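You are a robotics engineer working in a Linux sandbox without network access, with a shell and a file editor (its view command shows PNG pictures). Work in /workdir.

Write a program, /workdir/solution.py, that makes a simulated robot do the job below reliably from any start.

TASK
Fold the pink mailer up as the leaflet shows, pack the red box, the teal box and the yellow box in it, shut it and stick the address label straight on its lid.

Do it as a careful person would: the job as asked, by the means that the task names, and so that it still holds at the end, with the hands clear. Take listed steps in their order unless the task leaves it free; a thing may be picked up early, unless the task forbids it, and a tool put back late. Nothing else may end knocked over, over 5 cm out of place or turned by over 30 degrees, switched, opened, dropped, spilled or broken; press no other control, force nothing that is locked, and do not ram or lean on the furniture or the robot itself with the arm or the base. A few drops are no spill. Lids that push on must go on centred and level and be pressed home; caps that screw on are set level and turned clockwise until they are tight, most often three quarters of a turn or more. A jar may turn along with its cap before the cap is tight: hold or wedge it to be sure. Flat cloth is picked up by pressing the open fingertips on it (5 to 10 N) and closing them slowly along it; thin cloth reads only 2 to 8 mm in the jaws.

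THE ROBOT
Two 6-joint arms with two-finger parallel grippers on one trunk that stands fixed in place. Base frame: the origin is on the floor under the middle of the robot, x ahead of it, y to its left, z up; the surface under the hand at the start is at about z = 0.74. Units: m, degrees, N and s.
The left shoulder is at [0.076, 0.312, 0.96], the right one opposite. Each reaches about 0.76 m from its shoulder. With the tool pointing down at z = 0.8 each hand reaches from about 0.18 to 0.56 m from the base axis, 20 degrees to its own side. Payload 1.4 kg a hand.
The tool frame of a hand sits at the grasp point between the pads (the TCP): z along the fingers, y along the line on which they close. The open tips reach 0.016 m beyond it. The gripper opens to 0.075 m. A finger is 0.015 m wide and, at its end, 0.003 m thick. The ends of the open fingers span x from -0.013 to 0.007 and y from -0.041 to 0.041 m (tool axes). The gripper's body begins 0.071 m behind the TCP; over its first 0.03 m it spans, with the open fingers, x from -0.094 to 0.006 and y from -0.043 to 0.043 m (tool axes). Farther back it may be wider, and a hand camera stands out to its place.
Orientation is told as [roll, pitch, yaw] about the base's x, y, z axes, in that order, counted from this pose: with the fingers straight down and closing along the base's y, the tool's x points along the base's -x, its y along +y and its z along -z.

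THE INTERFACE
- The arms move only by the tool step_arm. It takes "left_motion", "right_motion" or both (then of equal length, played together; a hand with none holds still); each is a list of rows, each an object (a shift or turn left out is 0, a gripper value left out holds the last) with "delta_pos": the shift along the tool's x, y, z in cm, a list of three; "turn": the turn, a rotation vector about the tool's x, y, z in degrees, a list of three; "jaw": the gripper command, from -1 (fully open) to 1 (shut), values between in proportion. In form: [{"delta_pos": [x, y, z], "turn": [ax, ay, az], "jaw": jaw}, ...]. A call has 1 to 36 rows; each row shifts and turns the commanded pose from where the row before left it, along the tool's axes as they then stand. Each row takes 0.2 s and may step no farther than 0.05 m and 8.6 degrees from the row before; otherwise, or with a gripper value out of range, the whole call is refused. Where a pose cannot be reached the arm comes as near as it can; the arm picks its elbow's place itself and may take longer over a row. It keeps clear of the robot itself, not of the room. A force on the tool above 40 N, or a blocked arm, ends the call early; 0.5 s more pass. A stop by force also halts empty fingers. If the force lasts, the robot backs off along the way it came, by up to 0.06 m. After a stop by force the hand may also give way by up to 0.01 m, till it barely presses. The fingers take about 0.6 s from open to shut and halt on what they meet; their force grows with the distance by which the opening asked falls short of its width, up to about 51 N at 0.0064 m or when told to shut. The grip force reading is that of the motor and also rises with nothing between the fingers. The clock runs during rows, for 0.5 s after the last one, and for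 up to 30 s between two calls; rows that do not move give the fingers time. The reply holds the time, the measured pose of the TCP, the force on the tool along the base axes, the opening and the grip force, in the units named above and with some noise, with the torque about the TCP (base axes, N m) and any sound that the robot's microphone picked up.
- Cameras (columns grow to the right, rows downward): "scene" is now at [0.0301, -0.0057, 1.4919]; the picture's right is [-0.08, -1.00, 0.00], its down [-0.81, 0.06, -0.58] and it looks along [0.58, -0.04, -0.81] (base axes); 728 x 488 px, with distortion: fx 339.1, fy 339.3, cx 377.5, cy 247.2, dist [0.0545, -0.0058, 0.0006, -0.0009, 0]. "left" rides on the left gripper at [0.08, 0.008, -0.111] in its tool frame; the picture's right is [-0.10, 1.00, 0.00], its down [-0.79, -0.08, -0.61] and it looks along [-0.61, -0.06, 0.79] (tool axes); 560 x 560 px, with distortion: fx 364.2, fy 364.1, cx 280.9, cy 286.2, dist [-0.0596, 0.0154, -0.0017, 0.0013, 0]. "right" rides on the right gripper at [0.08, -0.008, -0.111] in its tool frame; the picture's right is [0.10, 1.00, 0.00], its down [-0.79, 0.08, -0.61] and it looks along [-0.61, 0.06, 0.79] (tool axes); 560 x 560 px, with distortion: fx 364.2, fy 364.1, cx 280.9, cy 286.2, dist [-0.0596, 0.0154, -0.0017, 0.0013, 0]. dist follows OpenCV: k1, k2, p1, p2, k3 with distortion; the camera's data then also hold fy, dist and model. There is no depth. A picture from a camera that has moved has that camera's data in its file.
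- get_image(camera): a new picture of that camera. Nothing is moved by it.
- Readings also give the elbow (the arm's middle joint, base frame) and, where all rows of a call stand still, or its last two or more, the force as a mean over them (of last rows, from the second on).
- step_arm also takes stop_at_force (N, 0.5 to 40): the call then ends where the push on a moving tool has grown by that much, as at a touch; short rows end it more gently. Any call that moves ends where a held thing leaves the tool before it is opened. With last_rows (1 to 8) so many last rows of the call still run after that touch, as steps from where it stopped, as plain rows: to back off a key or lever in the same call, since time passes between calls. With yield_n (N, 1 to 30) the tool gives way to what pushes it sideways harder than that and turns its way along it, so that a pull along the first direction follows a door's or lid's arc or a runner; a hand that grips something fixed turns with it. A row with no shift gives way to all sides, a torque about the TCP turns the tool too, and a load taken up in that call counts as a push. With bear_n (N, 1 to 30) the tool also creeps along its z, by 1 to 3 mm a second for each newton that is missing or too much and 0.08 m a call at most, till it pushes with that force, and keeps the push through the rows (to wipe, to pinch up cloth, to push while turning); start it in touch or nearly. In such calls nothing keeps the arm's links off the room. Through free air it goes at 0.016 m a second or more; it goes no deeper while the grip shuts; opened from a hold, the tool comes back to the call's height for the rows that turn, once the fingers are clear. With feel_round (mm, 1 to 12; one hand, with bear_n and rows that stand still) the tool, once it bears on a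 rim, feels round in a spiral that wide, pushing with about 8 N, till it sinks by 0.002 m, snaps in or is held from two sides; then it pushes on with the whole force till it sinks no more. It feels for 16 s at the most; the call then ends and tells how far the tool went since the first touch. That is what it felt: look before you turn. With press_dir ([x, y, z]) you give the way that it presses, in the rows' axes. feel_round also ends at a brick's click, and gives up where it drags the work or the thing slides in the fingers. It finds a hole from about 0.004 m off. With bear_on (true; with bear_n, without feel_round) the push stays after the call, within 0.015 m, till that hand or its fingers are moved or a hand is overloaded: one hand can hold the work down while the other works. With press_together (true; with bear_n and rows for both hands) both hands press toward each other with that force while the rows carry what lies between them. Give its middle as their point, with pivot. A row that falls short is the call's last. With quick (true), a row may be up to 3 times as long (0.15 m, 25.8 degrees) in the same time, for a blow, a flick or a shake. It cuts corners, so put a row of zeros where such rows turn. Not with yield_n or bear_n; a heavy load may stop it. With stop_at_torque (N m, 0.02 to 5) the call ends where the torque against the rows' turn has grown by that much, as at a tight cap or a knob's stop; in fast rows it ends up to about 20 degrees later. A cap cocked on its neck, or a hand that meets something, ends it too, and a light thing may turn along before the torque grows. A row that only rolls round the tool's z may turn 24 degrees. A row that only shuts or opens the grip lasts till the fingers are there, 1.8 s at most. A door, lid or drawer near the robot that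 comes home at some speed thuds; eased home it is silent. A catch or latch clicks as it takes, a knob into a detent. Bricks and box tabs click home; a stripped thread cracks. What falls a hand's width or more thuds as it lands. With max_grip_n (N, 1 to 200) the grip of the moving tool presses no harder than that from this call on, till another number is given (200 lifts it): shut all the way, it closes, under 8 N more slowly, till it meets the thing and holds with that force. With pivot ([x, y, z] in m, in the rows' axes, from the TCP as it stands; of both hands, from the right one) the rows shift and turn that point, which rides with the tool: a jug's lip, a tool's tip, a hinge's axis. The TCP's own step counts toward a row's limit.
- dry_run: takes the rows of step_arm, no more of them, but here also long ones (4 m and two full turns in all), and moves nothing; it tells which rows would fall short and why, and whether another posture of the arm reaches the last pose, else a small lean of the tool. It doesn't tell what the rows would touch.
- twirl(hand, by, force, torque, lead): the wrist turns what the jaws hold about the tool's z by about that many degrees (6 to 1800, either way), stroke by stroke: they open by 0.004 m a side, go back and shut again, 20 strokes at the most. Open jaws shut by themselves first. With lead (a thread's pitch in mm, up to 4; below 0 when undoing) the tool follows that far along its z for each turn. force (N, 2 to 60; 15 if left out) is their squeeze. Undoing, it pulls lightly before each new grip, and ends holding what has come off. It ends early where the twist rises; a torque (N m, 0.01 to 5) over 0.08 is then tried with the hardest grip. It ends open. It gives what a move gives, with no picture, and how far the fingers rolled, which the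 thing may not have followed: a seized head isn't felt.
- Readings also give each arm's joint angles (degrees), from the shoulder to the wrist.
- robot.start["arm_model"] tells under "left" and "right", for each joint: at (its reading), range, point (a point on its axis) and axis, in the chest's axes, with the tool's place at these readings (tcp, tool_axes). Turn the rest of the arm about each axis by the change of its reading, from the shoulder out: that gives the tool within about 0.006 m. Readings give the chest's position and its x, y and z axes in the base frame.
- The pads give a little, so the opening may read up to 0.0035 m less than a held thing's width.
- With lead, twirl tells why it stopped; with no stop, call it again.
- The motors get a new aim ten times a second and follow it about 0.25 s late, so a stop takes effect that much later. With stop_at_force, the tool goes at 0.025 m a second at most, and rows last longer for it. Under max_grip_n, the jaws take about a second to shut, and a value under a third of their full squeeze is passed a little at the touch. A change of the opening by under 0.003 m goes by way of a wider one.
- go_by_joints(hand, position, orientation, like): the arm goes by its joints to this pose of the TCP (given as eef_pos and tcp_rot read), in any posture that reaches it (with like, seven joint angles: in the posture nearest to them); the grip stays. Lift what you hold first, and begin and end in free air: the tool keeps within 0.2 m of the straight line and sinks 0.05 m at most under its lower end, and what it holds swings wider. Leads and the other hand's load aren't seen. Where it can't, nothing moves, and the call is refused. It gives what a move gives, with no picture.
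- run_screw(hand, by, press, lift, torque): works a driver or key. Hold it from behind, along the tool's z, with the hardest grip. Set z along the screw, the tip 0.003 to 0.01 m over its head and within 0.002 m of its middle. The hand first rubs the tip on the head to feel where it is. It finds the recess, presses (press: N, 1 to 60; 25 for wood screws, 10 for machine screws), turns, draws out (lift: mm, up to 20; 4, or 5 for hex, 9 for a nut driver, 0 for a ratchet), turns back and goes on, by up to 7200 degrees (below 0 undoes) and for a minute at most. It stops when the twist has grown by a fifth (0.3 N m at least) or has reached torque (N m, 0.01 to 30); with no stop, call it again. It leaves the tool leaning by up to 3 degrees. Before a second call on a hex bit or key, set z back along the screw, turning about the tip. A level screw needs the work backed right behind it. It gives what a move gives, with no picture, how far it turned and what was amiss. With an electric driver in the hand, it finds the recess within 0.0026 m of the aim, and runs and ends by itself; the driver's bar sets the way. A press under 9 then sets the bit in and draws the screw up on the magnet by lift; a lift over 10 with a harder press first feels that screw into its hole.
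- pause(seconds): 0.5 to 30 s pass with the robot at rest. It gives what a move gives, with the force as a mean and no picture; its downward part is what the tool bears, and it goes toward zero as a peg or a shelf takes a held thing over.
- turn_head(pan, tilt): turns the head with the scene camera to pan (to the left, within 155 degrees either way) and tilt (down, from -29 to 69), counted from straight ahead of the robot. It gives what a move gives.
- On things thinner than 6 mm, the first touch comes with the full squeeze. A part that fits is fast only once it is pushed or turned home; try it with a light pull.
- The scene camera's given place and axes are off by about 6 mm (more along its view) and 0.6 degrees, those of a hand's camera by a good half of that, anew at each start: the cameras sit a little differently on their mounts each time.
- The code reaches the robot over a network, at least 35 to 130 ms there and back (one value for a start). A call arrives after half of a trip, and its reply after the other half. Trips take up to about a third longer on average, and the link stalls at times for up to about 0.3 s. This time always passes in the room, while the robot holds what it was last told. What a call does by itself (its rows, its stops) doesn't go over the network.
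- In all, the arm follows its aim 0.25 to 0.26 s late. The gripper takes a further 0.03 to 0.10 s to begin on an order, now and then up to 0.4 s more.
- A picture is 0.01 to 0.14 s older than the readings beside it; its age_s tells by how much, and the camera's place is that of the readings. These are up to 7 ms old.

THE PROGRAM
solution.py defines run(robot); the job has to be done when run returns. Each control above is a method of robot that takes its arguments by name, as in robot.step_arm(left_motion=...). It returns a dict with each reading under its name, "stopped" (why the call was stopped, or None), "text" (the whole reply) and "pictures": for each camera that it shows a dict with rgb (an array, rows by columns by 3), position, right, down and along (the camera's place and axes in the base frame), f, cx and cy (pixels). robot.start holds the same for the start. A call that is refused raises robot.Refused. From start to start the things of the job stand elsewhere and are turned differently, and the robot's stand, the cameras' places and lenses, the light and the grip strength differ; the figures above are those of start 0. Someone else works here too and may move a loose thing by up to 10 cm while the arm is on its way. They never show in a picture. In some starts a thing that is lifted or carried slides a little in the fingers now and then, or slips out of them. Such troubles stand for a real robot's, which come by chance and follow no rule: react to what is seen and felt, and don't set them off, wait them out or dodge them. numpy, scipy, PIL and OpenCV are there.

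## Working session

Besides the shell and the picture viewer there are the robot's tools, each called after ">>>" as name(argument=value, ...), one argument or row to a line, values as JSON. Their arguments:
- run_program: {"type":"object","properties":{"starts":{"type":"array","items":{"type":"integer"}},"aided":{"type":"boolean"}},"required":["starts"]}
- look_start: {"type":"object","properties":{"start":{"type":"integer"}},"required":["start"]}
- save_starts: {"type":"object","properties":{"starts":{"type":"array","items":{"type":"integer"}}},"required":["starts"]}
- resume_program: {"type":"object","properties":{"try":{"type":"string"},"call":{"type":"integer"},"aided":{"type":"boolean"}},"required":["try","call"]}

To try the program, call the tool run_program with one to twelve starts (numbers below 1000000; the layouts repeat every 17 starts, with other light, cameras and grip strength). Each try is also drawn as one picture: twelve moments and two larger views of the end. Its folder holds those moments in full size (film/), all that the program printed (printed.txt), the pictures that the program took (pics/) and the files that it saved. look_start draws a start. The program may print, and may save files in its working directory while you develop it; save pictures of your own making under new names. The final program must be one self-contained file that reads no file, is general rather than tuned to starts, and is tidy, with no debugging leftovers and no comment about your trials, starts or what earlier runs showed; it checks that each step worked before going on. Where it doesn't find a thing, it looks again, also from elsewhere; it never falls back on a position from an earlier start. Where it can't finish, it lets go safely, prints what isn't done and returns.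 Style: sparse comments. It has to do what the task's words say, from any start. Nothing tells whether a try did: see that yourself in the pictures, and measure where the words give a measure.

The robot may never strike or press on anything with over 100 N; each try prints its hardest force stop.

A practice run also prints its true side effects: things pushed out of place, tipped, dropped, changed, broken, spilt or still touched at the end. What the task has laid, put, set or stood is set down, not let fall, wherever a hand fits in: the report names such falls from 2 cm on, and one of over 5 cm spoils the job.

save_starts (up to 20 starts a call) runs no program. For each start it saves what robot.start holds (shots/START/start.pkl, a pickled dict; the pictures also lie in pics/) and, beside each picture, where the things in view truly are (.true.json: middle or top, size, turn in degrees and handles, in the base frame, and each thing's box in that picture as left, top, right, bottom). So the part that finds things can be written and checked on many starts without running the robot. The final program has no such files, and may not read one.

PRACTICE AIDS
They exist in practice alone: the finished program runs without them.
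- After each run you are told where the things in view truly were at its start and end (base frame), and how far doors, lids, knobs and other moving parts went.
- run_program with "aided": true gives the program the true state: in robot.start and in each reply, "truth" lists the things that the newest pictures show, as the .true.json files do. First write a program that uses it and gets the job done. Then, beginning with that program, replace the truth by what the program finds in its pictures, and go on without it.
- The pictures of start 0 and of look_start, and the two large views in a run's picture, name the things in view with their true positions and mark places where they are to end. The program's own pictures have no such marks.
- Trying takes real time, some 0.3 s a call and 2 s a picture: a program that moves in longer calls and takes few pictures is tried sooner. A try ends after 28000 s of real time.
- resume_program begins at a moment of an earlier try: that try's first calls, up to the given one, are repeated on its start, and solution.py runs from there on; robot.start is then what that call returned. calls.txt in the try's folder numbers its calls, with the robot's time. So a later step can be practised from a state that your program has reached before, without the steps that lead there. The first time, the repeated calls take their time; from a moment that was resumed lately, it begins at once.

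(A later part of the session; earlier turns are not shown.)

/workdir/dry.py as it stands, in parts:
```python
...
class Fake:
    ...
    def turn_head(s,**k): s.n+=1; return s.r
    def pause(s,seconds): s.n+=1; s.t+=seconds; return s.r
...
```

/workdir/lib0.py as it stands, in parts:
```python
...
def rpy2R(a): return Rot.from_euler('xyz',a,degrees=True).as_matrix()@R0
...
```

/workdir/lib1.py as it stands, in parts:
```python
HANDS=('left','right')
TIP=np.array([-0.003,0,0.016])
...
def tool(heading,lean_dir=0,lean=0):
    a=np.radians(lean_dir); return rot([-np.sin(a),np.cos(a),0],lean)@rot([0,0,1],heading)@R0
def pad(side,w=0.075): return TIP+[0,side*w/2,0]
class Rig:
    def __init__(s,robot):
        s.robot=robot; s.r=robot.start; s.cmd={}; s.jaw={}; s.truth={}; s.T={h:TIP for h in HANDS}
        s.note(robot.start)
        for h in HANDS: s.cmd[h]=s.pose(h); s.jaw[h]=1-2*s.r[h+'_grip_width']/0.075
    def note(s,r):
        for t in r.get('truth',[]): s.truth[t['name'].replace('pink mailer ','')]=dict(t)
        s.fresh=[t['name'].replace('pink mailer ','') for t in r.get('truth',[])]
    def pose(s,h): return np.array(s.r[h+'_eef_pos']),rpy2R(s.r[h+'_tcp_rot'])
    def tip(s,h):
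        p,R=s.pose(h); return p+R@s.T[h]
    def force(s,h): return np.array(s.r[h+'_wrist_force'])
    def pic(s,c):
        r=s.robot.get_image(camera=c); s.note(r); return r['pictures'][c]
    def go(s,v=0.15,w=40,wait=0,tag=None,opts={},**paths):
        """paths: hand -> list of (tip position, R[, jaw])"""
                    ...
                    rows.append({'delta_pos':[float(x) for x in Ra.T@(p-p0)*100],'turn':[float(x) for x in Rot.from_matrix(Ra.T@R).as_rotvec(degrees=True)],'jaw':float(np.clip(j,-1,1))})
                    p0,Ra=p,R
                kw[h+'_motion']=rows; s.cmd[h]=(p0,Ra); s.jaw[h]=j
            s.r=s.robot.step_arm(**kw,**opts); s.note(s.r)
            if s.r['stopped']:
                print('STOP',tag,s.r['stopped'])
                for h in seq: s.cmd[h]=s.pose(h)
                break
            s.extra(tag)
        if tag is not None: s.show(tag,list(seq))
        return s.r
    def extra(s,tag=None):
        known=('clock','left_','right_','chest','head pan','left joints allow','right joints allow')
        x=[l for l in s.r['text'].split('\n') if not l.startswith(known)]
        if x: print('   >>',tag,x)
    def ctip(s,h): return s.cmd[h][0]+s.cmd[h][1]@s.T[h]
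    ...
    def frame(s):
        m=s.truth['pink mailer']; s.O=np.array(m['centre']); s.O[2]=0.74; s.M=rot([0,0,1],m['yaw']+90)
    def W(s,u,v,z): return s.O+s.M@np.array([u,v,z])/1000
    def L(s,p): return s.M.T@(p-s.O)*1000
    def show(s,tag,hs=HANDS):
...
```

>>> run_program(
  starts=[10],
  aided=true,
)

```text
start 10: the program ran to its end; ended at 26 s after 16 calls; force stops 0; side effects: gift mailer is still touched; picture: runs/014_start10/film.png
truly, at the start (base frame, m): pink mailer middle [0.449, 0.056, 0.741], turned -52.0 degrees; red box middle [0.506, 0.323, 0.761], turned -109.0 degrees; pink mailer inside top [0.452, 0.059, 0.742], turned -52.0 degrees; teal box middle [0.425, 0.351, 0.761], turned -109.0 degrees; yellow box middle [0.345, 0.378, 0.76], turned -109.0 degrees; address label middle [0.462, -0.295, 0.815], turned -72.0 degrees; pink mailer left inner wall middle [0.333, 0.204, 0.741], turned to -0.0 degrees (shut 90.0, open 0.0); pink mailer front wall middle [0.381, 0.003, 0.741], turned to 0.0 degrees (shut 90.0, open 0.0); pink mailer left wall top middle [0.353, 0.178, 0.741], turned to -0.0 degrees (shut 90.0, open 0.0); pink mailer left front ear middle [0.312, 0.092, 0.741], turned to 0.0 degrees (shut 90.0, open 0.0); pink mailer left outer wall middle [0.374, 0.152, 0.741], turned to -0.0 degrees (shut 90.0, open 0.0); pink mailer left back ear middle [0.446, 0.198, 0.741], turned to -0.0 degrees (shut 90.0, open 0.0); pink mailer right front ear middle [0.452, -0.085, 0.741], turned to 0.0 degrees (shut 90.0, open 0.0); purple gift board middle [0.425, 0.351, 0.746], turned -109.0 degrees; pink mailer left lid wing middle [0.52, 0.247, 0.741], turned to -0.1 degrees (shut 90.0, open 0.0); pink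 mailer right outer wall middle [0.525, -0.039, 0.741], turned to 0.0 degrees (shut 90.0, open 0.0)
truly, at the end (base frame, m): pink mailer middle [0.453, 0.057, 0.741], turned -51.0 degrees; red box middle [0.505, 0.324, 0.761], turned -109.0 degrees; pink mailer inside top [0.456, 0.059, 0.742], turned -51.0 degrees; teal box middle [0.424, 0.352, 0.761], turned -109.0 degrees; yellow box middle [0.344, 0.379, 0.76], turned -109.0 degrees; address label middle [0.462, -0.295, 0.815], turned -72.0 degrees; pink mailer left outer wall middle [0.375, 0.151, 0.741], turned to 0.0 degrees (shut 90.0, open 0.0); pink mailer left back ear middle [0.447, 0.198, 0.741], turned to 0.0 degrees (shut 90.0, open 0.0); pink mailer right front ear middle [0.458, -0.085, 0.741], turned to -0.0 degrees (shut 90.0, open 0.0); pink mailer front wall middle [0.386, 0.002, 0.741], turned to -0.0 degrees (shut 90.0, open 0.0); pink mailer back wall middle [0.52, 0.112, 0.741], turned to 0.1 degrees (shut 90.0, open 0.0); pink mailer left wall top middle [0.354, 0.177, 0.741], turned to -0.0 degrees (shut 90.0, open 0.0); pink mailer right outer wall middle [0.53, -0.038, 0.741], turned to 0.1 degrees (shut 90.0, open 0.0); pink mailer left inner wall middle [0.333, 0.202, 0.741], turned to -0.0 degrees (shut 90.0, open 0.0); pink mailer left front ear middle [0.315, 0.09, 0.741], turned to 0.0 degrees (shut 90.0, open 0.0); pink mailer right wall top middle [0.551, -0.063, 0.741], turned to -0.0 degrees (shut 90.0, open 0.0)
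truly, parts that move: pink mailer left inner wall turns from 90 (shut) to 0 (open) degrees: -0 at the start, -0 to -0 on the way, -0 at the end; pink mailer front wall turns from 90 (shut) to 0 (open) degrees: 0 at the start, 0 to 9.5 on the way, -0 at the end; pink mailer left wall top turns from 90 (shut) to 0 (open) degrees: -0 at the start, -0 to -0 on the way, -0 at the end; pink mailer left front ear turns from 90 (shut) to 0 (open) degrees: 0 at the start, 0 to 0 on the way, 0 at the end; pink mailer left outer wall turns from 90 (shut) to 0 (open) degrees: -0 at the start, -0 to -0 on the way, 0 at the end; pink mailer left back ear turns from 90 (shut) to 0 (open) degrees: -0 at the start, -0 to -0 on the way, 0 at the end; pink mailer right front ear turns from 90 (shut) to 0 (open) degrees: 0 at the start, 0 to 0 on the way, -0 at the end; pink mailer left lid wing turns from 90 (shut) to 0 (open) degrees: -0.1 at the start, -0.1 to -0 on the way, -0.1 at the end
land  r c[-119 -42 -7] m[-124.9 -45.2 2.4] e[0 0 0] F[-3.9 0.9 5. ] | M[1 -1 1] -52/0 
push  r c[-97 -42 -1] m[-113. -45.  2.6] e[0 3 -1] F[-3.4 -1.7 3. ] | M[1 -1 1] -52/0 
push  r c[-62 -42 -2] m[-112.5 -47.  0.6] e[-1 10 -1] F[-7.8 0.1 5.6] | M[1 -1 1] -52/0 
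up   r c[-62 -42 22] m[-109.7 -48.2 3.9] e[-1 10 -1] F[-5.3 -1.6 -0.5] | M[2 0 1] -51/0 FW1
up   r c[-62 -42 30] m[-109.3 -48.4 7.2] e[-1 10 -1] F[-3.8 -1.6 -0.6] | M[3 -1 1] -51/0 FW4
up   r c[-62 -42 38] m[-107.9 -49. 13.4] e[-1 10 -1] F[-3.5 -1.5 -1.4] | M[3 -1 1] -51/0 FW10
up   r c[-62 -42 46] m[-71. -45.6 37.9] e[-1 2 -1] F[0.9 -0. -1.5] | M[3 -1 1] -51/0 
up   r c[-62 -42 54] m[-69.2 -45.2 42.5] e[0 1 -1] F[-1.3 -0. 0.5] | M[4 -2 1] -51/0
```

```bash
cd /workdir; python3 - <<'EOF'
s=open('lib1.py').read()
s=s.replace("""        for h in HANDS: s.cmd[h]=s.pose(h); s.jaw[h]=1-2*s.r[h+'_grip_width']/0.075
""","""        for h in HANDS: s.cmd[h]=s.pose(h); s.jaw[h]=1-2*s.r[h+'_grip_width']/0.075
        s.O=np.zeros(3); s.M=np.eye(3); s.saved={}
        if 'STATE' in globals():
            st=pickle.loads(STATE); k=min(st,key=lambda t:abs(t-s.r['clock'])); s.cmd,s.jaw,s.T,s.O,s.M=st[k]; print('resumed',k,s.r['clock'])
    def save(s):
        s.saved[s.r['clock']]=(dict(s.cmd),dict(s.jaw),dict(s.T),s.O.copy(),s.M.copy()); pickle.dump(s.saved,open('state.pkl','wb'))
    def wait(s,t): s.r=s.robot.pause(seconds=t); s.note(s.r); s.save()
    def a(s,n): return s.truth[n]['now']
""")
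s=s.replace("""            s.extra(tag)
""","""            s.extra(tag)
        s.save()
""")
open('lib1.py','w').write(s)
EOF
cat > mk <<'EOF'
#!/bin/sh
cd /workdir; cat lib0.py lib1.py body.py > solution.py
if [ -n "$1" ]; then python3 -c "
import glob;print('STATE=',open(glob.glob('runs/$1_*/state.pkl')[0],'rb').read())" >> solution.py; fi; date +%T
EOF
cat > body.py <<'EOF'
def touch(g,h,u,v,R,jaw=1,z0=14):
    g.go(**{h:[(g.W(u,v,z0+15),R,jaw)]})
    g.go(**{h:(g.W(u,v,z0),R,jaw)},v=0.05)
    e=g.L(g.tip(h))-[u,v,z0]
    g.go(**{h:(g.W(u-e[0],v-e[1],-4-e[2]),R,jaw)},v=0.04,wait=1)
    return g.L(g.ctip(h)),g.L(g.tip(h))
def run(robot):
    g=Rig(robot); g.frame(); W=g.W; M=g.M
    D=rpy2R([0,0,0])
    g.go(left=([0.3,0.45,0.94],D,1),right=([0.3,-0.45,0.94],D,-1),v=0.22)
    robot.turn_head(pan=0,tilt=62)
    g.pic('scene')
    RL=M@tool(-20,90,20)
    g.go(left=(W(0,50,40),RL,1))
    g.go(left=(W(0,50,-35),RL,1),v=0.04,wait=2,tag='hold')
    h='right'; g.T[h]=pad(-1)
    RR=M@tool(0,-90,12)
    g.go(right=(W(0,-232,60),RR,-1))
    c,m=touch(g,h,0,-230,RR,-1); g.show('land',[h])
    g.pic(h)
    g.go(right=(W(c[0],c[1]+18,m[2]-4),RR),v=0.04,wait=1,tag='push')
    RR=M@tool(0,-90,18)
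    g.go(right=(W(c[0],c[1]+38,m[2]-4),RR),v=0.04,wait=1,tag='push')
    g.pic(h)
    v0=c[1]+38
    for th in (10,20,30,40,50):
        t=np.radians(th)
        g.go(right=(W(c[0],v0+128*(1-np.cos(t)),m[2]+128*np.sin(t)+5),M@tool(0,-90,18)),v=0.06,wait=1,tag='up')
        if th==20: g.pic(h); g.pic('scene')
    g.pic(h); g.pic('scene')
    t=g.L(g.tip(h))
    g.go(right=(W(c[0],-250,t[2]),M@tool(0,-90,10)),v=0.08,tag='away')
    g.wait(3); g.show('wait',[])
EOF
./mk; python3 dry.py 4 2>&1 | tail
```

```text
21:57:27

calls 24 time 28
```

>>> run_program(
  starts=[4],
  aided=true,
)

```text
start 4: the program ran to its end; ended at 33 s after 24 calls; force stops 0; side effects: gift mailer is still touched; picture: runs/015_start4/film.png
truly, at the start (base frame, m): pink mailer middle [0.356, -0.003, 0.741], turned -76.0 degrees; red box middle [0.379, 0.272, 0.76], turned 87.0 degrees; pink mailer inside top [0.36, -0.002, 0.742], turned -76.0 degrees; teal box middle [0.463, 0.267, 0.761], turned 87.0 degrees; yellow box middle [0.548, 0.262, 0.76], turned 87.0 degrees; address label middle [0.398, -0.38, 0.815], turned -82.0 degrees; pink mailer front wall middle [0.272, -0.023, 0.741], turned to -0.0 degrees (shut 90.0, open 0.0); pink mailer right front ear middle [0.301, -0.133, 0.741], turned to -0.0 degrees (shut 90.0, open 0.0); pink mailer right outer wall middle [0.386, -0.121, 0.741], turned to 0.0 degrees (shut 90.0, open 0.0); pink mailer right wall top middle [0.394, -0.154, 0.741], turned to -0.0 degrees (shut 90.0, open 0.0); pink mailer left front ear middle [0.246, 0.087, 0.741], turned to -0.0 degrees (shut 90.0, open 0.0); pink mailer right inner wall middle [0.401, -0.185, 0.741], turned to -0.0 degrees (shut 90.0, open 0.0);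 pink mailer left outer wall middle [0.327, 0.116, 0.741], turned to 0.1 degrees (shut 90.0, open 0.0); pink mailer back wall middle [0.441, 0.018, 0.741], turned to 0.1 degrees (shut 90.0, open 0.0); pink mailer right back ear middle [0.466, -0.092, 0.741], turned to 0.0 degrees (shut 90.0, open 0.0); pink mailer left wall top middle [0.319, 0.148, 0.741], turned to -0.1 degrees (shut 90.0, open 0.0)
truly, at the end (base frame, m): pink mailer middle [0.357, -0.004, 0.741], turned -76.0 degrees; red box middle [0.379, 0.272, 0.76], turned 87.0 degrees; pink mailer inside top [0.361, -0.003, 0.742], turned -76.0 degrees; teal box middle [0.464, 0.267, 0.761], turned 87.0 degrees; yellow box middle [0.548, 0.262, 0.76], turned 87.0 degrees; address label middle [0.398, -0.38, 0.815], turned -82.0 degrees; pink mailer left outer wall middle [0.327, 0.114, 0.741], turned to 0.1 degrees (shut 90.0, open 0.0); pink mailer left wall top middle [0.319, 0.147, 0.741], turned to -0.1 degrees (shut 90.0, open 0.0); pink mailer left back ear middle [0.412, 0.126, 0.741], turned to 0.0 degrees (shut 90.0, open 0.0); pink mailer back wall middle [0.441, 0.017, 0.741], turned to 0.0 degrees (shut 90.0, open 0.0); pink mailer left front ear middle [0.247, 0.085, 0.741], turned to 0.0 degrees (shut 90.0, open 0.0); pink mailer front wall middle [0.273, -0.025, 0.741], turned to 0.0 degrees (shut 90.0, open 0.0); pink mailer right inner wall middle [0.402, -0.187, 0.741], turned to -0.0 degrees (shut 90.0, open 0.0); pink mailer right wall top middle [0.394, -0.155, 0.741], turned to 0.0 degrees (shut 90.0, open 0.0); pink mailer left inner wall middle [0.311, 0.179, 0.741], turned to -0.1 degrees (shut 90.0, open 0.0); pink mailer right outer wall middle [0.386, -0.122, 0.741], turned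 to -0.0 degrees (shut 90.0, open 0.0)
truly, parts that move: pink mailer front wall turns from 90 (shut) to 0 (open) degrees: -0 at the start, -0 to -0 on the way, 0 at the end; pink mailer right front ear turns from 90 (shut) to 0 (open) degrees: -0 at the start, -0 to -0 on the way, -0 at the end; pink mailer right outer wall turns from 90 (shut) to 0 (open) degrees: 0 at the start, 0 to 0 on the way, -0 at the end; pink mailer right wall top turns from 90 (shut) to 0 (open) degrees: -0 at the start, -0 to -0 on the way, 0 at the end; pink mailer left front ear turns from 90 (shut) to 0 (open) degrees: -0 at the start, -0 to -0 on the way, 0 at the end; pink mailer right inner wall turns from 90 (shut) to 0 (open) degrees: -0 at the start, -0 to -0 on the way, -0 at the end; pink mailer left outer wall turns from 90 (shut) to 0 (open) degrees: 0.1 at the start, 0.1 to 0.1 on the way, 0.1 at the end; pink mailer back wall turns from 90 (shut) to 0 (open) degrees: 0.1 at the start, 0 to 0.1 on the way, 0 at the end
hold  l c[ 0 50 -35] m[3.1 49.4 3.1] e[-1 1 0] F[-1.3 10.7 25.4] | M[0 0 1] -76/0 
land  r c[ -3 -227 -10] m[ 0.1 -231.7 0.3] e[0 -1 0] F[-0. -1. 4.9] | M[0 0 1] -76/0 
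push  r c[ -3 -209 -4] m[ -1.2 -216.8 0.9] e[-1 0 0] F[0.7 -2.2 0.6] | M[0 0 1] -76/0 
push  r c[ -3 -189 -4] m[ -1.1 -215.4 0.7] e[-6 0 0] F[-0.4 -4.4 5.2] | M[0 0 1] -76/0 
up   r c[ -3 -187 28] m[ -6.3 -191.9 19.4] e[-1 1 0] F[1. -0.1 -1.7] | M[0 0 1] -76/0 
up   r c[ -3 -182 49] m[ -6.1 -186.6 40.1] e[-1 1 0] F[1. -0.6 -0.2] | M[1 0 1] -76/0 
up   r c[ -3 -172 69] m[ -5.2 -176.9 60.6] e[-1 1 0] F[-0.3 -0.4 -0.6] | M[1 -1 1] -76/0 
up   r c[ -3 -159 88] m[ -5.5 -164.3 78.7] e[-1 1 0] F[0. -0.2 -0.9] | M[1 -1 1] -76/0 
up   r c[ -3 -144 103] m[ -5.2 -147.7 94.3] e[-1 1 0] F[-0.4 0.6 -0.7] | M[1 -1 1] -76/0 
away  r c[ -3 -250 94] m[ -1.3 -246.4 93.9] e[1 0 0] F[-1.2 0.9 -0.9] | M[1 -1 1] -76/0 
wait  | M[1 -1 1] -76/0
```

```bash
cd /workdir; ls runs/015_start4/pics; python3 - <<'EOF'
import cv2,glob,numpy as np
f=sorted(glob.glob('runs/015_start4/pics/*right.png'))[1:3]
a=[cv2.rotate(cv2.imread(x),cv2.ROTATE_180) for x in f]
top=np.hstack(a)
z=[cv2.resize(i[270:350,330:410],(560,560),interpolation=cv2.INTER_CUBIC) for i in a]
cv2.imwrite('tmp/a.png',np.vstack([top,np.hstack(z)]))
EOF
```

```text
000_left.json
000_left.png
000_right.json
000_right.png
000_scene.json
000_scene.png
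003_scene.json
003_scene.png
012_right.json
012_right.png
015_right.json
015_right.png
019_right.json
019_right.png
020_scene.json
020_scene.png
024_right.json
024_right.png
025_scene.json
025_scene.png
```

View /workdir/tmp/a.png

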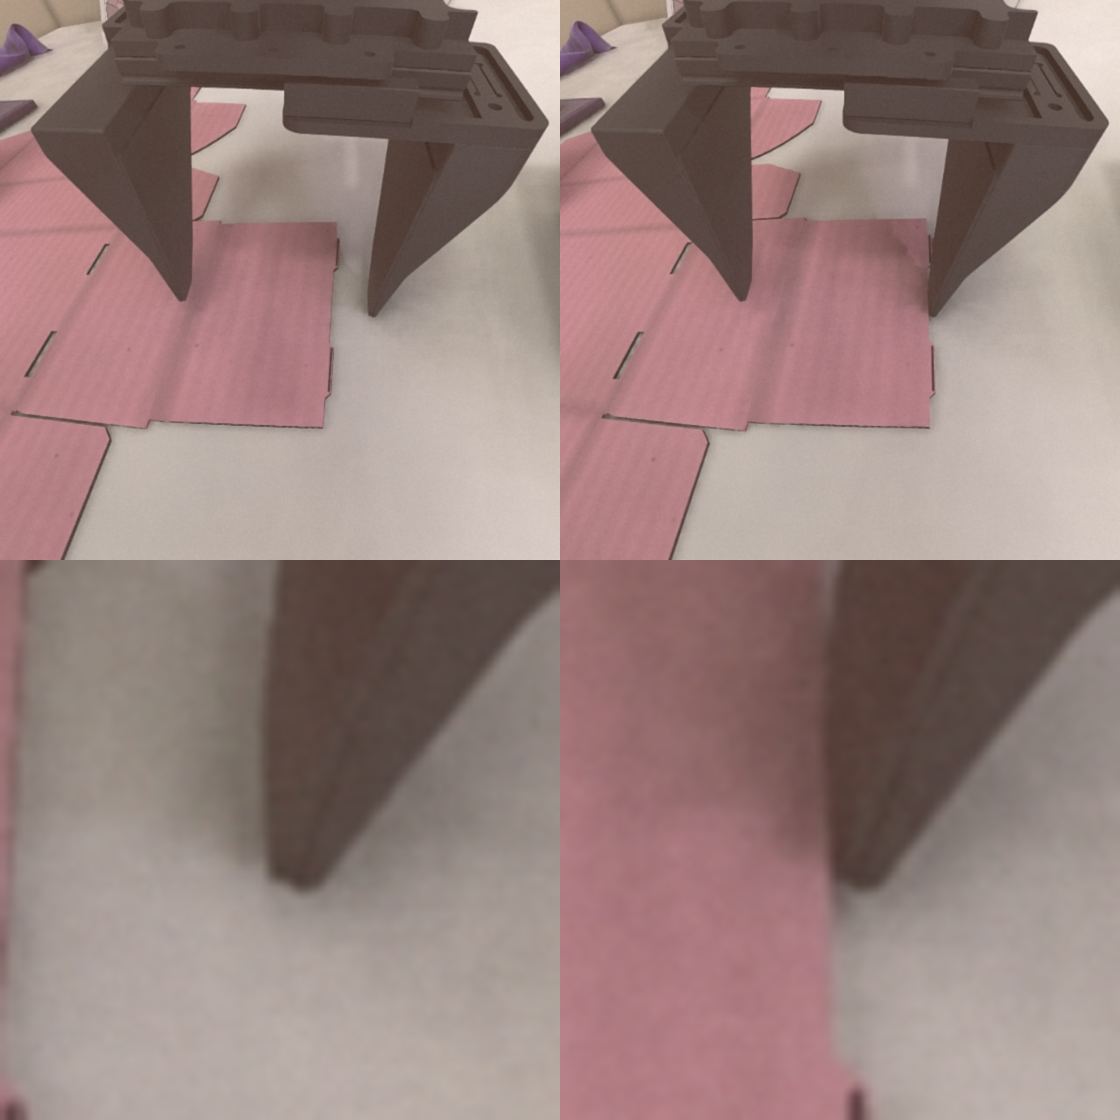

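```bash
cd /workdir; cat > body.py <<'EOF'
def run(robot):
    g=Rig(robot); g.frame(); W=g.W; M=g.M
    D=rpy2R([0,0,0])
    g.go(left=([0.3,0.45,0.94],D,-1),right=([0.3,-0.45,0.94],D,-1),v=0.22)
    robot.turn_head(pan=0,tilt=62)
    g.pic('scene')
    h='right'; v=-40
    for bias,dz,grip in ((-4,-30,12),(0,-36,16),(-8,-30,8)):
        g.frame(); M=g.M; g.T[h]=pad(-1); print('bias',bias,dz,grip)
        R=M@tool(90,0,bias)
        g.go(right=(W(-48,v,50),R,-1))
        g.go(right=(W(-48,v,18),R,-1),v=0.05)
        e=g.L(g.tip(h))-[-48,v,18]
        g.go(right=(W(-48-e[0],v-e[1],dz),R),v=0.04,wait=1,tag='land')
        g.pic(h)
        g.go(right=(None,None,1),wait=10,opts=dict(max_grip_n=grip),tag='squeeze'); w=g.r[h+'_grip_width']; print(w,g.r[h+'_grasp_force'])
        g.pic(h)
        g.T[h]=pad(-1,w+0.003); c=g.L(g.ctip(h))
        for a in (0,4,8,14,22,32,42):
            if a<=bias: continue
            g.go(right=(W(*c),M@tool(90,0,a)),w=15,tag='roll'); print(g.r[h+'_grip_width'],g.r[h+'_grasp_force'])
            if g.r[h+'_grip_width']<0.05: break
        g.pic(h)
        g.go(right=(None,None,-1),wait=2)
        g.go(right=(W(c[0],c[1],40),M@tool(90,0,10)),tag='up')
        if g.a('front wall')>5: break
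EOF
./mk; python3 - <<'EOF'
import sys; sys.path.insert(0,'.')
exec(open('lib0.py').read()); exec(open('lib1.py').read())
print(tool(90)@pad(-1), tool(90,0,10)[:,2])
EOF
```

```text
22:02:14
[ 0.0375  0.003  -0.016 ] [-0.1736  0.     -0.9848]
```

>>> run_program(
  starts=[4],
  aided=true,
)

```text
start 4: the program ran to its end; ended at 63 s after 36 calls; force stops 1, the hardest at 40 N; side effects: none; picture: runs/016_start4/film.png
truly, at the start (base frame, m): pink mailer middle [0.356, -0.003, 0.741], turned -76.0 degrees; red box middle [0.379, 0.272, 0.76], turned 87.0 degrees; pink mailer inside top [0.36, -0.002, 0.742], turned -76.0 degrees; teal box middle [0.463, 0.267, 0.761], turned 87.0 degrees; yellow box middle [0.548, 0.262, 0.76], turned 87.0 degrees; address label middle [0.398, -0.38, 0.815], turned -82.0 degrees; pink mailer front wall middle [0.272, -0.023, 0.741], turned to -0.0 degrees (shut 90.0, open 0.0); pink mailer right front ear middle [0.301, -0.133, 0.741], turned to -0.0 degrees (shut 90.0, open 0.0); pink mailer right outer wall middle [0.386, -0.121, 0.741], turned to 0.0 degrees (shut 90.0, open 0.0); pink mailer right wall top middle [0.394, -0.154, 0.741], turned to -0.0 degrees (shut 90.0, open 0.0); pink mailer left front ear middle [0.246, 0.087, 0.741], turned to -0.0 degrees (shut 90.0, open 0.0); pink mailer right inner wall middle [0.401, -0.185, 0.741], turned to -0.0 degrees (shut 90.0, open 0.0); pink mailer left outer wall middle [0.327, 0.116, 0.741], turned to 0.1 degrees (shut 90.0, open 0.0); pink mailer back wall middle [0.441, 0.018, 0.741], turned to 0.1 degrees (shut 90.0, open 0.0); pink mailer right back ear middle [0.466, -0.092, 0.741], turned to 0.0 degrees (shut 90.0, open 0.0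); pink mailer left wall top middle [0.319, 0.148, 0.741], turned to -0.1 degrees (shut 90.0, open 0.0)
truly, at the end (base frame, m): pink mailer middle [0.404, 0.009, 0.741], turned -69.0 degrees; red box middle [0.381, 0.28, 0.76], turned 87.0 degrees; pink mailer inside top [0.407, 0.011, 0.742], turned -69.0 degrees; teal box middle [0.465, 0.275, 0.761], turned 87.0 degrees; yellow box middle [0.55, 0.269, 0.76], turned 87.0 degrees; pink mailer front wall middle [0.323, -0.021, 0.743], turned to 4.1 degrees (shut 90.0, open 0.0); pink mailer right front ear middle [0.364, -0.127, 0.744], turned to 1.2 degrees (shut 90.0, open 0.0); pink mailer right outer wall middle [0.447, -0.105, 0.741], turned to 0.1 degrees (shut 90.0, open 0.0); pink mailer left front ear middle [0.284, 0.085, 0.744], turned to 1.3 degrees (shut 90.0, open 0.0); pink mailer right wall top middle [0.459, -0.136, 0.741], turned to 0.0 degrees (shut 90.0, open 0.0); pink mailer left outer wall middle [0.36, 0.123, 0.741], turned to 0.1 degrees (shut 90.0, open 0.0); pink mailer right inner wall middle [0.47, -0.167, 0.741], turned to 0.1 degrees (shut 90.0, open 0.0); pink mailer back wall middle [0.485, 0.04, 0.741], turned to 0.0 degrees (shut 90.0, open 0.0); pink mailer left wall top middle [0.348, 0.154, 0.741], turned to -0.1 degrees (shut 90.0, open 0.0); pink mailer left back ear middle [0.443, 0.145, 0.741], turned to 0.2 degrees (shut 90.0, open 0.0); pink mailer left inner wall middle [0.337, 0.185, 0.741], turned to -0.1 degrees (shut 90.0, open 0.0)
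truly, parts that move: pink mailer front wall turns from 90 (shut) to 0 (open) degrees: -0 at the start, -0.6 to 15.6 on the way, 4.1 at the end; pink mailer right front ear turns from 90 (shut) to 0 (open) degrees: -0 at the start, -0 to 1.6 on the way, 1.2 at the end; pink mailer right outer wall turns from 90 (shut) to 0 (open) degrees: 0 at the start, 0 to 0.1 on the way, 0.1 at the end; pink mailer right wall top turns from 90 (shut) to 0 (open) degrees: -0 at the start, -0.1 to -0 on the way, 0 at the end; pink mailer left front ear turns from 90 (shut) to 0 (open) degrees: -0 at the start, -0 to 1.3 on the way, 1.3 at the end; pink mailer right inner wall turns from 90 (shut) to 0 (open) degrees: -0 at the start, -0 to 0.1 on the way, 0.1 at the end; pink mailer left outer wall turns from 90 (shut) to 0 (open) degrees: 0.1 at the start, -0.3 to 0.1 on the way, 0.1 at the end; pink mailer back wall turns from 90 (shut) to 0 (open) degrees: 0.1 at the start, -0.1 to 0.1 on the way, 0 at the end
bias -4 -30 12
land  r c[-49 -42 -30] m[-47.2 -39.2 4.8] e[0 0 -1] F[-3.8 0.1 26.8] | M[0 0 1] -76/0 
squeeze r c[-49 -42 -30] m[-56.2 -42.5 1.1] e[-2 1 -1] F[-6.5 1.4 26. ] | M[12 0 1] -73/0 
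0.0226 11.0
roll  r c[-73 -42 -32] m[-81.3 -42. 0.2] e[-2 0 0] F[-6.7 0.3 22.4] | M[12 0 1] -73/0 
0.0226 11.0
up   r c[-73 -42 40] m[-75.5 -42.6 38.2] e[-1 0 0] F[-1.1 -0.8 -0.3] | M[32 0 1] -71/0 
bias 0 -36 16
land  r c[-48 -44 -36] m[-47.5 -37.1 -0.2] e[1 0 0] F[-7.4 2.4 21.3] | M[0 0 1] -71/0 
squeeze r c[-48 -44 -36] m[-47.7 -37.4 -0.2] e[0 0 0] F[-4.9 1.5 20.8] | M[0 0 1] -71/0 
0.0701 9.7
roll  r c[-49 -44 -36] m[-49. -37. -0.4] e[-1 -1 0] F[-7.7 2.3 19.3] | M[0 0 1] -71/0 FW3
0.0698 15.5
roll  r c[-49 -44 -36] m[-49.2 -36.9 0.1] e[-1 -1 0] F[-7.1 2.3 18.3] | M[0 0 1] -71/0 FW8
0.0697 14.2
roll  r c[-49 -44 -36] m[-49.5 -37. 0.9] e[-1 -1 0] F[-4.9 1.5 16. ] | M[0 0 1] -71/0 FW16
0.0689 10.0
roll  r c[-49 -44 -36] m[-41.6 -36.5 -2.2] e[0 -2 0] F[0.4 1.7 9.5] | M[-2 0 1] -71/0 FW4
0.0384 0.0
up   r c[-49 -44 40] m[-50.5 -44.9 35.9] e[0 1 0] F[2.5 1.1 -1. ] | M[-2 0 1] -71/0 FW4
bias -8 -30 8
land  r c[-50 -41 -30] m[-45.6 -39.3 11.2] e[-1 -1 0] F[-6.1 1.5 29.4] | M[0 0 2] -71/0 FW-1
squeeze r c[-50 -41 -30] m[-73.7 -42.5 1.9] e[-2 5 0] F[-8.6 3. 30.3] | M[4 0 1] -71/0 LFE1 RFE2
0.0027 5.9
roll  r c[-84 -41 -35] m[-106.6 -42.4 0.8] e[-2 4 0] F[-7.1 2.2 24.8] | M[5 -1 1] -71/0 LFE1 RFE1
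0.0 41.5
STOP None stopped in row 1 (right hand): the force on the tool passed its limit at 40 N (the readings are from after the stop); the commanded pose is now the measured one
   >> up ['stops so far: 1, the hardest at 40 N']
up   r c[-84 -41 40] m[-74.6 -38.5 39.4] e[1 -3 0] F[-2.9 -0.5 0.4] | M[20 -1 1] -69/0 FW4 LFE1 RFE1
```

```bash
cd /workdir; sed -n 22,28p runs/016_start4/calls.txt; cat > body.py <<'EOF'
def run(robot):
    g=Rig(robot); g.frame(); W=g.W; M=g.M
    g.T['right']=TIP
    g.go(right=(W(-130,-40,60),M@tool(45,-90,10),1),v=0.1)
    g.pic('scene')
    FW=lambda: g.a('front wall')
    RL=M@tool(-30,80,25)
    g.go(left=(W(35,50,40),RL,1))
    g.go(left=(W(35,50,-30),RL,1),v=0.04,wait=2,tag='hold')
    RR=M@tool(90,-140,15); v=-45
    g.go(right=(W(-135,v,14),RR,1),v=0.08)
    e=g.L(g.tip('right'))-[-135,v,14]
    g.go(right=(W(-132,v,-3-e[2]),RR),v=0.04,wait=1,tag='land')
    g.go(right=(W(-85,v,-2),RR),v=0.04,wait=1,tag='push')
    g.pic('right')
    for u,z in ((-85,20),(-80,32),(-72,42)):
        g.go(right=(W(u,v,z),RR),v=0.04,tag='up')
    def rest():
        t=g.L(g.tip('right')); a=FW()
        g.go(right=(W(t[0]-50,v,t[2]),RR),v=0.1); b=FW()
        g.wait(5); print('MAX',a,'rest',b,FW())
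    def sweep(goal,z):
        u=-56-z/np.tan(np.radians(max(FW(),20)))-25
        g.go(right=[(W(u-20,v,z),RR),(W(u,v,z),RR)],v=0.08)
        for i in range(20):
            u+=10
            g.go(right=(W(u,v,z),RR),v=0.05,tag='sweep')
            if FW()>=goal: break
    rest()
    if FW()<12: return
    sweep(60,max(10,62*np.sin(np.radians(FW()))-10)); rest()
    sweep(90,35); rest()
    sweep(115,45); rest()
    g.pic('scene')
EOF
./mk 016
```

```text
22 39.9 s step_arm
23 42.5 s step_arm
24 42.6 s get_image
25 44.1 s step_arm
26 45.3 s step_arm
27 46.6 s step_arm
28 48.0 s step_arm
22:16:07
```

>>> resume_program(
  try="016_start4",
  call=26,
  aided=true,
)

```text
start 4: the program ran to its end; ended at 70 s after 13 calls; force stops 0; side effects: gift mailer is still touched; picture: runs/017_start4/film.png
truly, at the start (base frame, m): pink mailer middle [0.356, -0.003, 0.741], turned -76.0 degrees; red box middle [0.379, 0.272, 0.76], turned 87.0 degrees; pink mailer inside top [0.36, -0.002, 0.742], turned -76.0 degrees; teal box middle [0.463, 0.267, 0.761], turned 87.0 degrees; yellow box middle [0.548, 0.262, 0.76], turned 87.0 degrees; address label middle [0.398, -0.38, 0.815], turned -82.0 degrees; pink mailer front wall middle [0.272, -0.023, 0.741], turned to -0.0 degrees (shut 90.0, open 0.0); pink mailer right front ear middle [0.301, -0.133, 0.741], turned to -0.0 degrees (shut 90.0, open 0.0); pink mailer right outer wall middle [0.386, -0.121, 0.741], turned to 0.0 degrees (shut 90.0, open 0.0); pink mailer right wall top middle [0.394, -0.154, 0.741], turned to -0.0 degrees (shut 90.0, open 0.0); pink mailer left front ear middle [0.246, 0.087, 0.741], turned to -0.0 degrees (shut 90.0, open 0.0); pink mailer right inner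 wall middle [0.401, -0.185, 0.741], turned to -0.0 degrees (shut 90.0, open 0.0); pink mailer left outer wall middle [0.327, 0.116, 0.741], turned to 0.1 degrees (shut 90.0, open 0.0); pink mailer back wall middle [0.441, 0.018, 0.741], turned to 0.1 degrees (shut 90.0, open 0.0); pink mailer right back ear middle [0.466, -0.092, 0.741], turned to 0.0 degrees (shut 90.0, open 0.0); pink mailer left wall top middle [0.319, 0.148, 0.741], turned to -0.1 degrees (shut 90.0, open 0.0)
truly, at the end (base frame, m): pink mailer middle [0.392, 0.001, 0.741], turned -68.0 degrees; red box middle [0.377, 0.273, 0.76], turned 86.0 degrees; pink mailer inside top [0.395, 0.002, 0.742], turned -68.0 degrees; teal box middle [0.461, 0.267, 0.761], turned 86.0 degrees; yellow box middle [0.546, 0.262, 0.76], turned 86.0 degrees; address label middle [0.398, -0.38, 0.815], turned -82.0 degrees; pink mailer left back ear middle [0.429, 0.137, 0.741], turned to 0.2 degrees (shut 90.0, open 0.0); pink mailer left outer wall middle [0.347, 0.114, 0.741], turned to 0.0 degrees (shut 90.0, open 0.0); pink mailer back wall middle [0.473, 0.033, 0.741], turned to 0.1 degrees (shut 90.0, open 0.0); pink mailer front wall middle [0.311, -0.031, 0.744], turned to 5.9 degrees (shut 90.0, open 0.0); pink mailer left wall top middle [0.335, 0.145, 0.741], turned to -0.1 degrees (shut 90.0, open 0.0); pink mailer right front ear middle [0.354, -0.136, 0.744], turned to 0.3 degrees (shut 90.0, open 0.0); pink mailer left inner wall middle [0.322, 0.176, 0.741], turned to -0.0 degrees (shut 90.0, open 0.0); pink mailer left front ear middle [0.271, 0.074, 0.744], turned to 0.3 degrees (shut 90.0, open 0.0); pink mailer left lid wing middle [0.515, 0.163, 0.741], turned to -0.0 degrees (shut 90.0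, open 0.0); pink mailer lid middle [0.552, 0.064, 0.741], turned to -0.1 degrees (shut 90.0, open 0.0)
truly, parts that move: pink mailer front wall turns from 90 (shut) to 0 (open) degrees: -0 at the start, -0 to 23.8 on the way, 5.9 at the end; pink mailer right front ear turns from 90 (shut) to 0 (open) degrees: -0 at the start, -0 to 0.4 on the way, 0.3 at the end; pink mailer right outer wall turns from 90 (shut) to 0 (open) degrees: 0 at the start, 0 to 0.2 on the way, 0.2 at the end; pink mailer right wall top turns from 90 (shut) to 0 (open) degrees: -0 at the start, -0.1 to -0 on the way, -0.1 at the end; pink mailer left front ear turns from 90 (shut) to 0 (open) degrees: -0 at the start, -0 to 0.3 on the way, 0.3 at the end; pink mailer right inner wall turns from 90 (shut) to 0 (open) degrees: -0 at the start, -0 to -0 on the way, -0 at the end; pink mailer left outer wall turns from 90 (shut) to 0 (open) degrees: 0.1 at the start, 0 to 0.1 on the way, 0 at the end; pink mailer back wall turns from 90 (shut) to 0 (open) degrees: 0.1 at the start, -0 to 0.1 on the way, 0.1 at the end
resumed 45.3 45.3
hold  l c[35 50 -30] m[39.2 49.5 4. ] e[-1 0 0] F[-1.8 8. 16.7] | M[0 0 1] -71/0 FW4
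land  r c[-132 -45 0] m[-133.4 -44.9 3.3] e[0 0 0] F[-0.5 -1. 0. ] | M[0 -1 1] -71/0 FW4
push  r c[-85 -45 -2] m[-122.1 -44.7 0.8] e[0 7 0] F[-9. 1.2 10.9] | M[0 -1 1] -71/0 FW3
up   r c[-85 -45 20] m[-118.4 -49.2 5.2] e[0 6 0] F[-3.3 0.7 -0.4] | M[2 -3 1] -70/0 FW6
up   r c[-80 -45 32] m[-114.7 -51. 15.8] e[-1 7 0] F[-3.7 -0.3 -2.3] | M[3 -3 1] -69/0 FW16
up   r c[-72 -45 42] m[-109.2 -53.8 23.7] e[-1 8 0] F[-4.4 -0.5 -2.2] | M[5 -5 1] -68/0 FW24
MAX 23.8 rest 5.9 5.9
```

```bash
cd /workdir; tail -5 runs/017_start4/calls.txt; cat > body.py <<'EOF'
def run(robot):
    g=Rig(robot); W=g.W; M=g.M
    FW=lambda: g.a('front wall')
    RR=M@tool(90,-140,15); v=-45
    g.go(left=(W(35,50,-42),None),v=0.04)
    for u,z in ((-62,50),(-52,56),(-42,58),(-32,58)):
        g.go(right=(W(u,v,z),RR),v=0.04,tag='up')
    def rest():
        t=g.L(g.tip('right')); a=FW()
        g.go(right=(W(-135,v,min(t[2],30)),RR),v=0.06); b=FW()
        g.wait(5); print('MAX',a,'rest',b,FW())
    def sweep(goal,z):
        z0=min(z,62*np.sin(np.radians(FW()))-6)
        g.go(right=[(W(-135,v,z0),RR),(W(-95,v,z0),RR),(W(-75,v,z),RR),(W(-50,v,z+5),RR)],v=0.06,tag='in')
        u=-50
        for i in range(12):
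            u+=10
            g.go(right=(W(u,v,z+5),RR),v=0.05,tag='sweep')
            if FW()>=goal: break
    rest()
    if FW()<10: return
    sweep(90,42); rest()
    sweep(120,42); rest()
    g.pic('scene')
EOF
./mk 017
```

```text
35 60.8 s step_arm
36 61.9 s step_arm
37 62.9 s step_arm
38 64.6 s step_arm
39 70.2 s pause
22:20:33
```

>>> resume_program(
  try="017_start4",
  call=37,
  aided=true,
)

```text
start 4: the program ran to its end; ended at 104 s after 20 calls; force stops 0; side effects: gift mailer is still touched; picture: runs/018_start4/film.png
truly, at the start (base frame, m): pink mailer middle [0.356, -0.003, 0.741], turned -76.0 degrees; red box middle [0.379, 0.272, 0.76], turned 87.0 degrees; pink mailer inside top [0.36, -0.002, 0.742], turned -76.0 degrees; teal box middle [0.463, 0.267, 0.761], turned 87.0 degrees; yellow box middle [0.548, 0.262, 0.76], turned 87.0 degrees; address label middle [0.398, -0.38, 0.815], turned -82.0 degrees; pink mailer front wall middle [0.272, -0.023, 0.741], turned to -0.0 degrees (shut 90.0, open 0.0); pink mailer right front ear middle [0.301, -0.133, 0.741], turned to -0.0 degrees (shut 90.0, open 0.0); pink mailer right outer wall middle [0.386, -0.121, 0.741], turned to 0.0 degrees (shut 90.0, open 0.0); pink mailer right wall top middle [0.394, -0.154, 0.741], turned to -0.0 degrees (shut 90.0, open 0.0); pink mailer left front ear middle [0.246, 0.087, 0.741], turned to -0.0 degrees (shut 90.0, open 0.0); pink mailer right inner wall middle [0.401, -0.185, 0.741], turned to -0.0 degrees (shut 90.0, open 0.0); pink mailer left outer wall middle [0.327, 0.116, 0.741], turned to 0.1 degrees (shut 90.0, open 0.0); pink mailer back wall middle [0.441, 0.018, 0.741], turned to 0.1 degrees (shut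 90.0, open 0.0); pink mailer right back ear middle [0.466, -0.092, 0.741], turned to 0.0 degrees (shut 90.0, open 0.0); pink mailer left wall top middle [0.319, 0.148, 0.741], turned to -0.1 degrees (shut 90.0, open 0.0)
truly, at the end (base frame, m): pink mailer middle [0.394, -0.002, 0.741], turned -68.0 degrees; red box middle [0.376, 0.271, 0.76], turned 87.0 degrees; pink mailer inside top [0.398, -0.001, 0.742], turned -68.0 degrees; teal box middle [0.461, 0.266, 0.761], turned 87.0 degrees; yellow box middle [0.546, 0.261, 0.76], turned 87.0 degrees; pink mailer left back ear middle [0.43, 0.135, 0.741], turned to 0.2 degrees (shut 90.0, open 0.0); pink mailer left outer wall middle [0.348, 0.11, 0.741], turned to 0.1 degrees (shut 90.0, open 0.0); pink mailer back wall middle [0.475, 0.031, 0.741], turned to 0.1 degrees (shut 90.0, open 0.0); pink mailer front wall middle [0.329, -0.029, 0.768], turned to 61.7 degrees (shut 90.0, open 0.0); pink mailer left wall top middle [0.335, 0.141, 0.741], turned to -0.1 degrees (shut 90.0, open 0.0); pink mailer right front ear middle [0.373, -0.134, 0.767], turned to 0.3 degrees (shut 90.0, open 0.0); pink mailer left front ear middle [0.287, 0.076, 0.767], turned to 0.2 degrees (shut 90.0, open 0.0); pink mailer left inner wall middle [0.323, 0.172, 0.741], turned to -0.0 degrees (shut 90.0, open 0.0); pink mailer left lid wing middle [0.515, 0.162, 0.741], turned to 0.0 degrees (shut 90.0, open 0.0); pink mailer lid middle [0.554, 0.063, 0.741], turned to -0.1 degrees (shut 90.0, open 0.0); pink mailer right outer wall middle [0.441, -0.115, 0.741], turned to 0.1 degrees (shut 90.0, open 0.0)
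truly, parts that move: pink mailer front wall turns from 90 (shut) to 0 (open) degrees: -0 at the start, -0 to 123.3 on the way, 61.7 at the end; pink mailer right front ear turns from 90 (shut) to 0 (open) degrees: -0 at the start, -0 to 0.4 on the way, 0.3 at the end; pink mailer right outer wall turns from 90 (shut) to 0 (open) degrees: 0 at the start, 0 to 0.2 on the way, 0.1 at the end; pink mailer right wall top turns from 90 (shut) to 0 (open) degrees: -0 at the start, -0 to -0 on the way, -0 at the end; pink mailer left front ear turns from 90 (shut) to 0 (open) degrees: -0 at the start, -0 to 0.3 on the way, 0.2 at the end; pink mailer right inner wall turns from 90 (shut) to 0 (open) degrees: -0 at the start, -0 to -0 on the way, -0 at the end; pink mailer left outer wall turns from 90 (shut) to 0 (open) degrees: 0.1 at the start, 0 to 0.1 on the way, 0.1 at the end; pink mailer back wall turns from 90 (shut) to 0 (open) degrees: 0.1 at the start, 0 to 0.1 on the way, 0.1 at the end
resumed 62.9 62.9
up   r c[-62 -45 50] m[-103. -55.8 32.7] e[-2 8 -1] F[-4.8 -1.2 1.2] | M[6 -6 1] -68/0 FW33
up   r c[-52 -45 56] m[-94. -55.8 43. ] e[-2 8 -1] F[-6.8 -1.6 0.9] | M[6 -6 1] -68/0 FW46
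up   r c[-42 -45 58] m[-78.4 -55.1 53.7] e[-2 7 -1] F[-4.5 -0.5 3.9] | M[6 -6 1] -68/0 FW64
up   r c[-32 -45 58] m[-55.5 -51.8 57.6] e[-1 4 0] F[-2.7 -2.3 -0.6] | M[6 -6 1] -68/0 FW87
MAX 86.9 rest 42.3 42.3
in   r c[-50 -45 47] m[-69. -45.6 48. ] e[0 4 0] F[-3.2 -0.7 2.4] | M[7 -8 1] -68/0 FW74
sweep  r c[-40 -45 47] m[-54.4 -44.5 48. ] e[0 2 0] F[-2.7 -0.1 0.2] | M[7 -8 1] -68/0 FW88
sweep  r c[-30 -45 47] m[-44. -43.9 46.6] e[0 2 0] F[-4.3 -0.9 1.8] | M[7 -8 1] -68/0 FW100
MAX 100.1 rest 48.9 48.9
in   r c[-50 -45 47] m[-56.6 -44.8 48.9] e[0 0 0] F[-2.8 -0. 0.1] | M[7 -9 1] -68/0 FW86
sweep  r c[-40 -45 47] m[-49.8 -45.3 48. ] e[0 1 0] F[-3.7 0.4 0.1] | M[7 -9 1] -68/0 FW93
sweep  r c[-30 -45 47] m[-42.3 -44.8 47.3] e[0 1 0] F[-3.4 -0.5 0.2] | M[7 -9 1] -68/0 FW102
sweep  r c[-20 -45 47] m[-34.4 -44.7 45.3] e[0 2 0] F[-3.5 -0.8 0.2] | M[7 -9 1] -68/0 FW112
sweep  r c[-10 -45 47] m[-21.6 -46.4 47.2] e[0 2 0] F[-3. 0.6 0.9] | M[7 -9 1] -68/0 FW123
MAX 123.3 rest 61.7 61.7
```

```bash
cd /workdir; tail -3 runs/018_start4/calls.txt; cat > body.py <<'EOF'
def run(robot):
    g=Rig(robot); g.frame(); W=g.W; M=g.M
    FW=lambda: g.a('front wall')
    RR=M@tool(90,-90,20); v=-55
    g.go(right=[(W(-135,v,85),RR),(W(-50,v,85),RR),(W(-50,v,40),RR)],v=0.1,tag='in')
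    g.go(right=[(W(-90,v,30),RR),(W(-100,v,10),RR),(W(-100,v,-10),RR)],v=0.05,tag='back')
    a=FW()
    g.go(right=[(W(-95,v,30),RR),(W(-60,v,85),RR)],v=0.05); g.wait(2); print('MIN',a,'rest',FW())
    RR=M@tool(90,-120,20)
    z0=min(35,62*np.sin(np.radians(FW()))-8)
    g.go(right=[(W(-140,v,85),RR),(W(-140,v,z0),RR),(W(-95,v,z0),RR),(W(-70,v,45),RR),(W(-20,v,45),RR)],v=0.08,tag='in')
    for u,z in ((0,35),(5,20),(0,5),(-5,-10),(-5,-25)):
        g.go(right=(W(u,v,z),RR),v=0.05,tag='over')
    a=FW(); g.pic('scene'); g.pic('right')
    g.go(right=[(W(-15,v,30),RR),(W(-50,v,55),RR),(W(-100,v,70),RR)],v=0.05); g.wait(2); print('MAX',a,'rest',FW())
    g.wait(30); print(FW())
EOF
./mk 018
```

```text
55 97.8 s step_arm
56 103.5 s pause
57 103.6 s get_image
22:26:46
```

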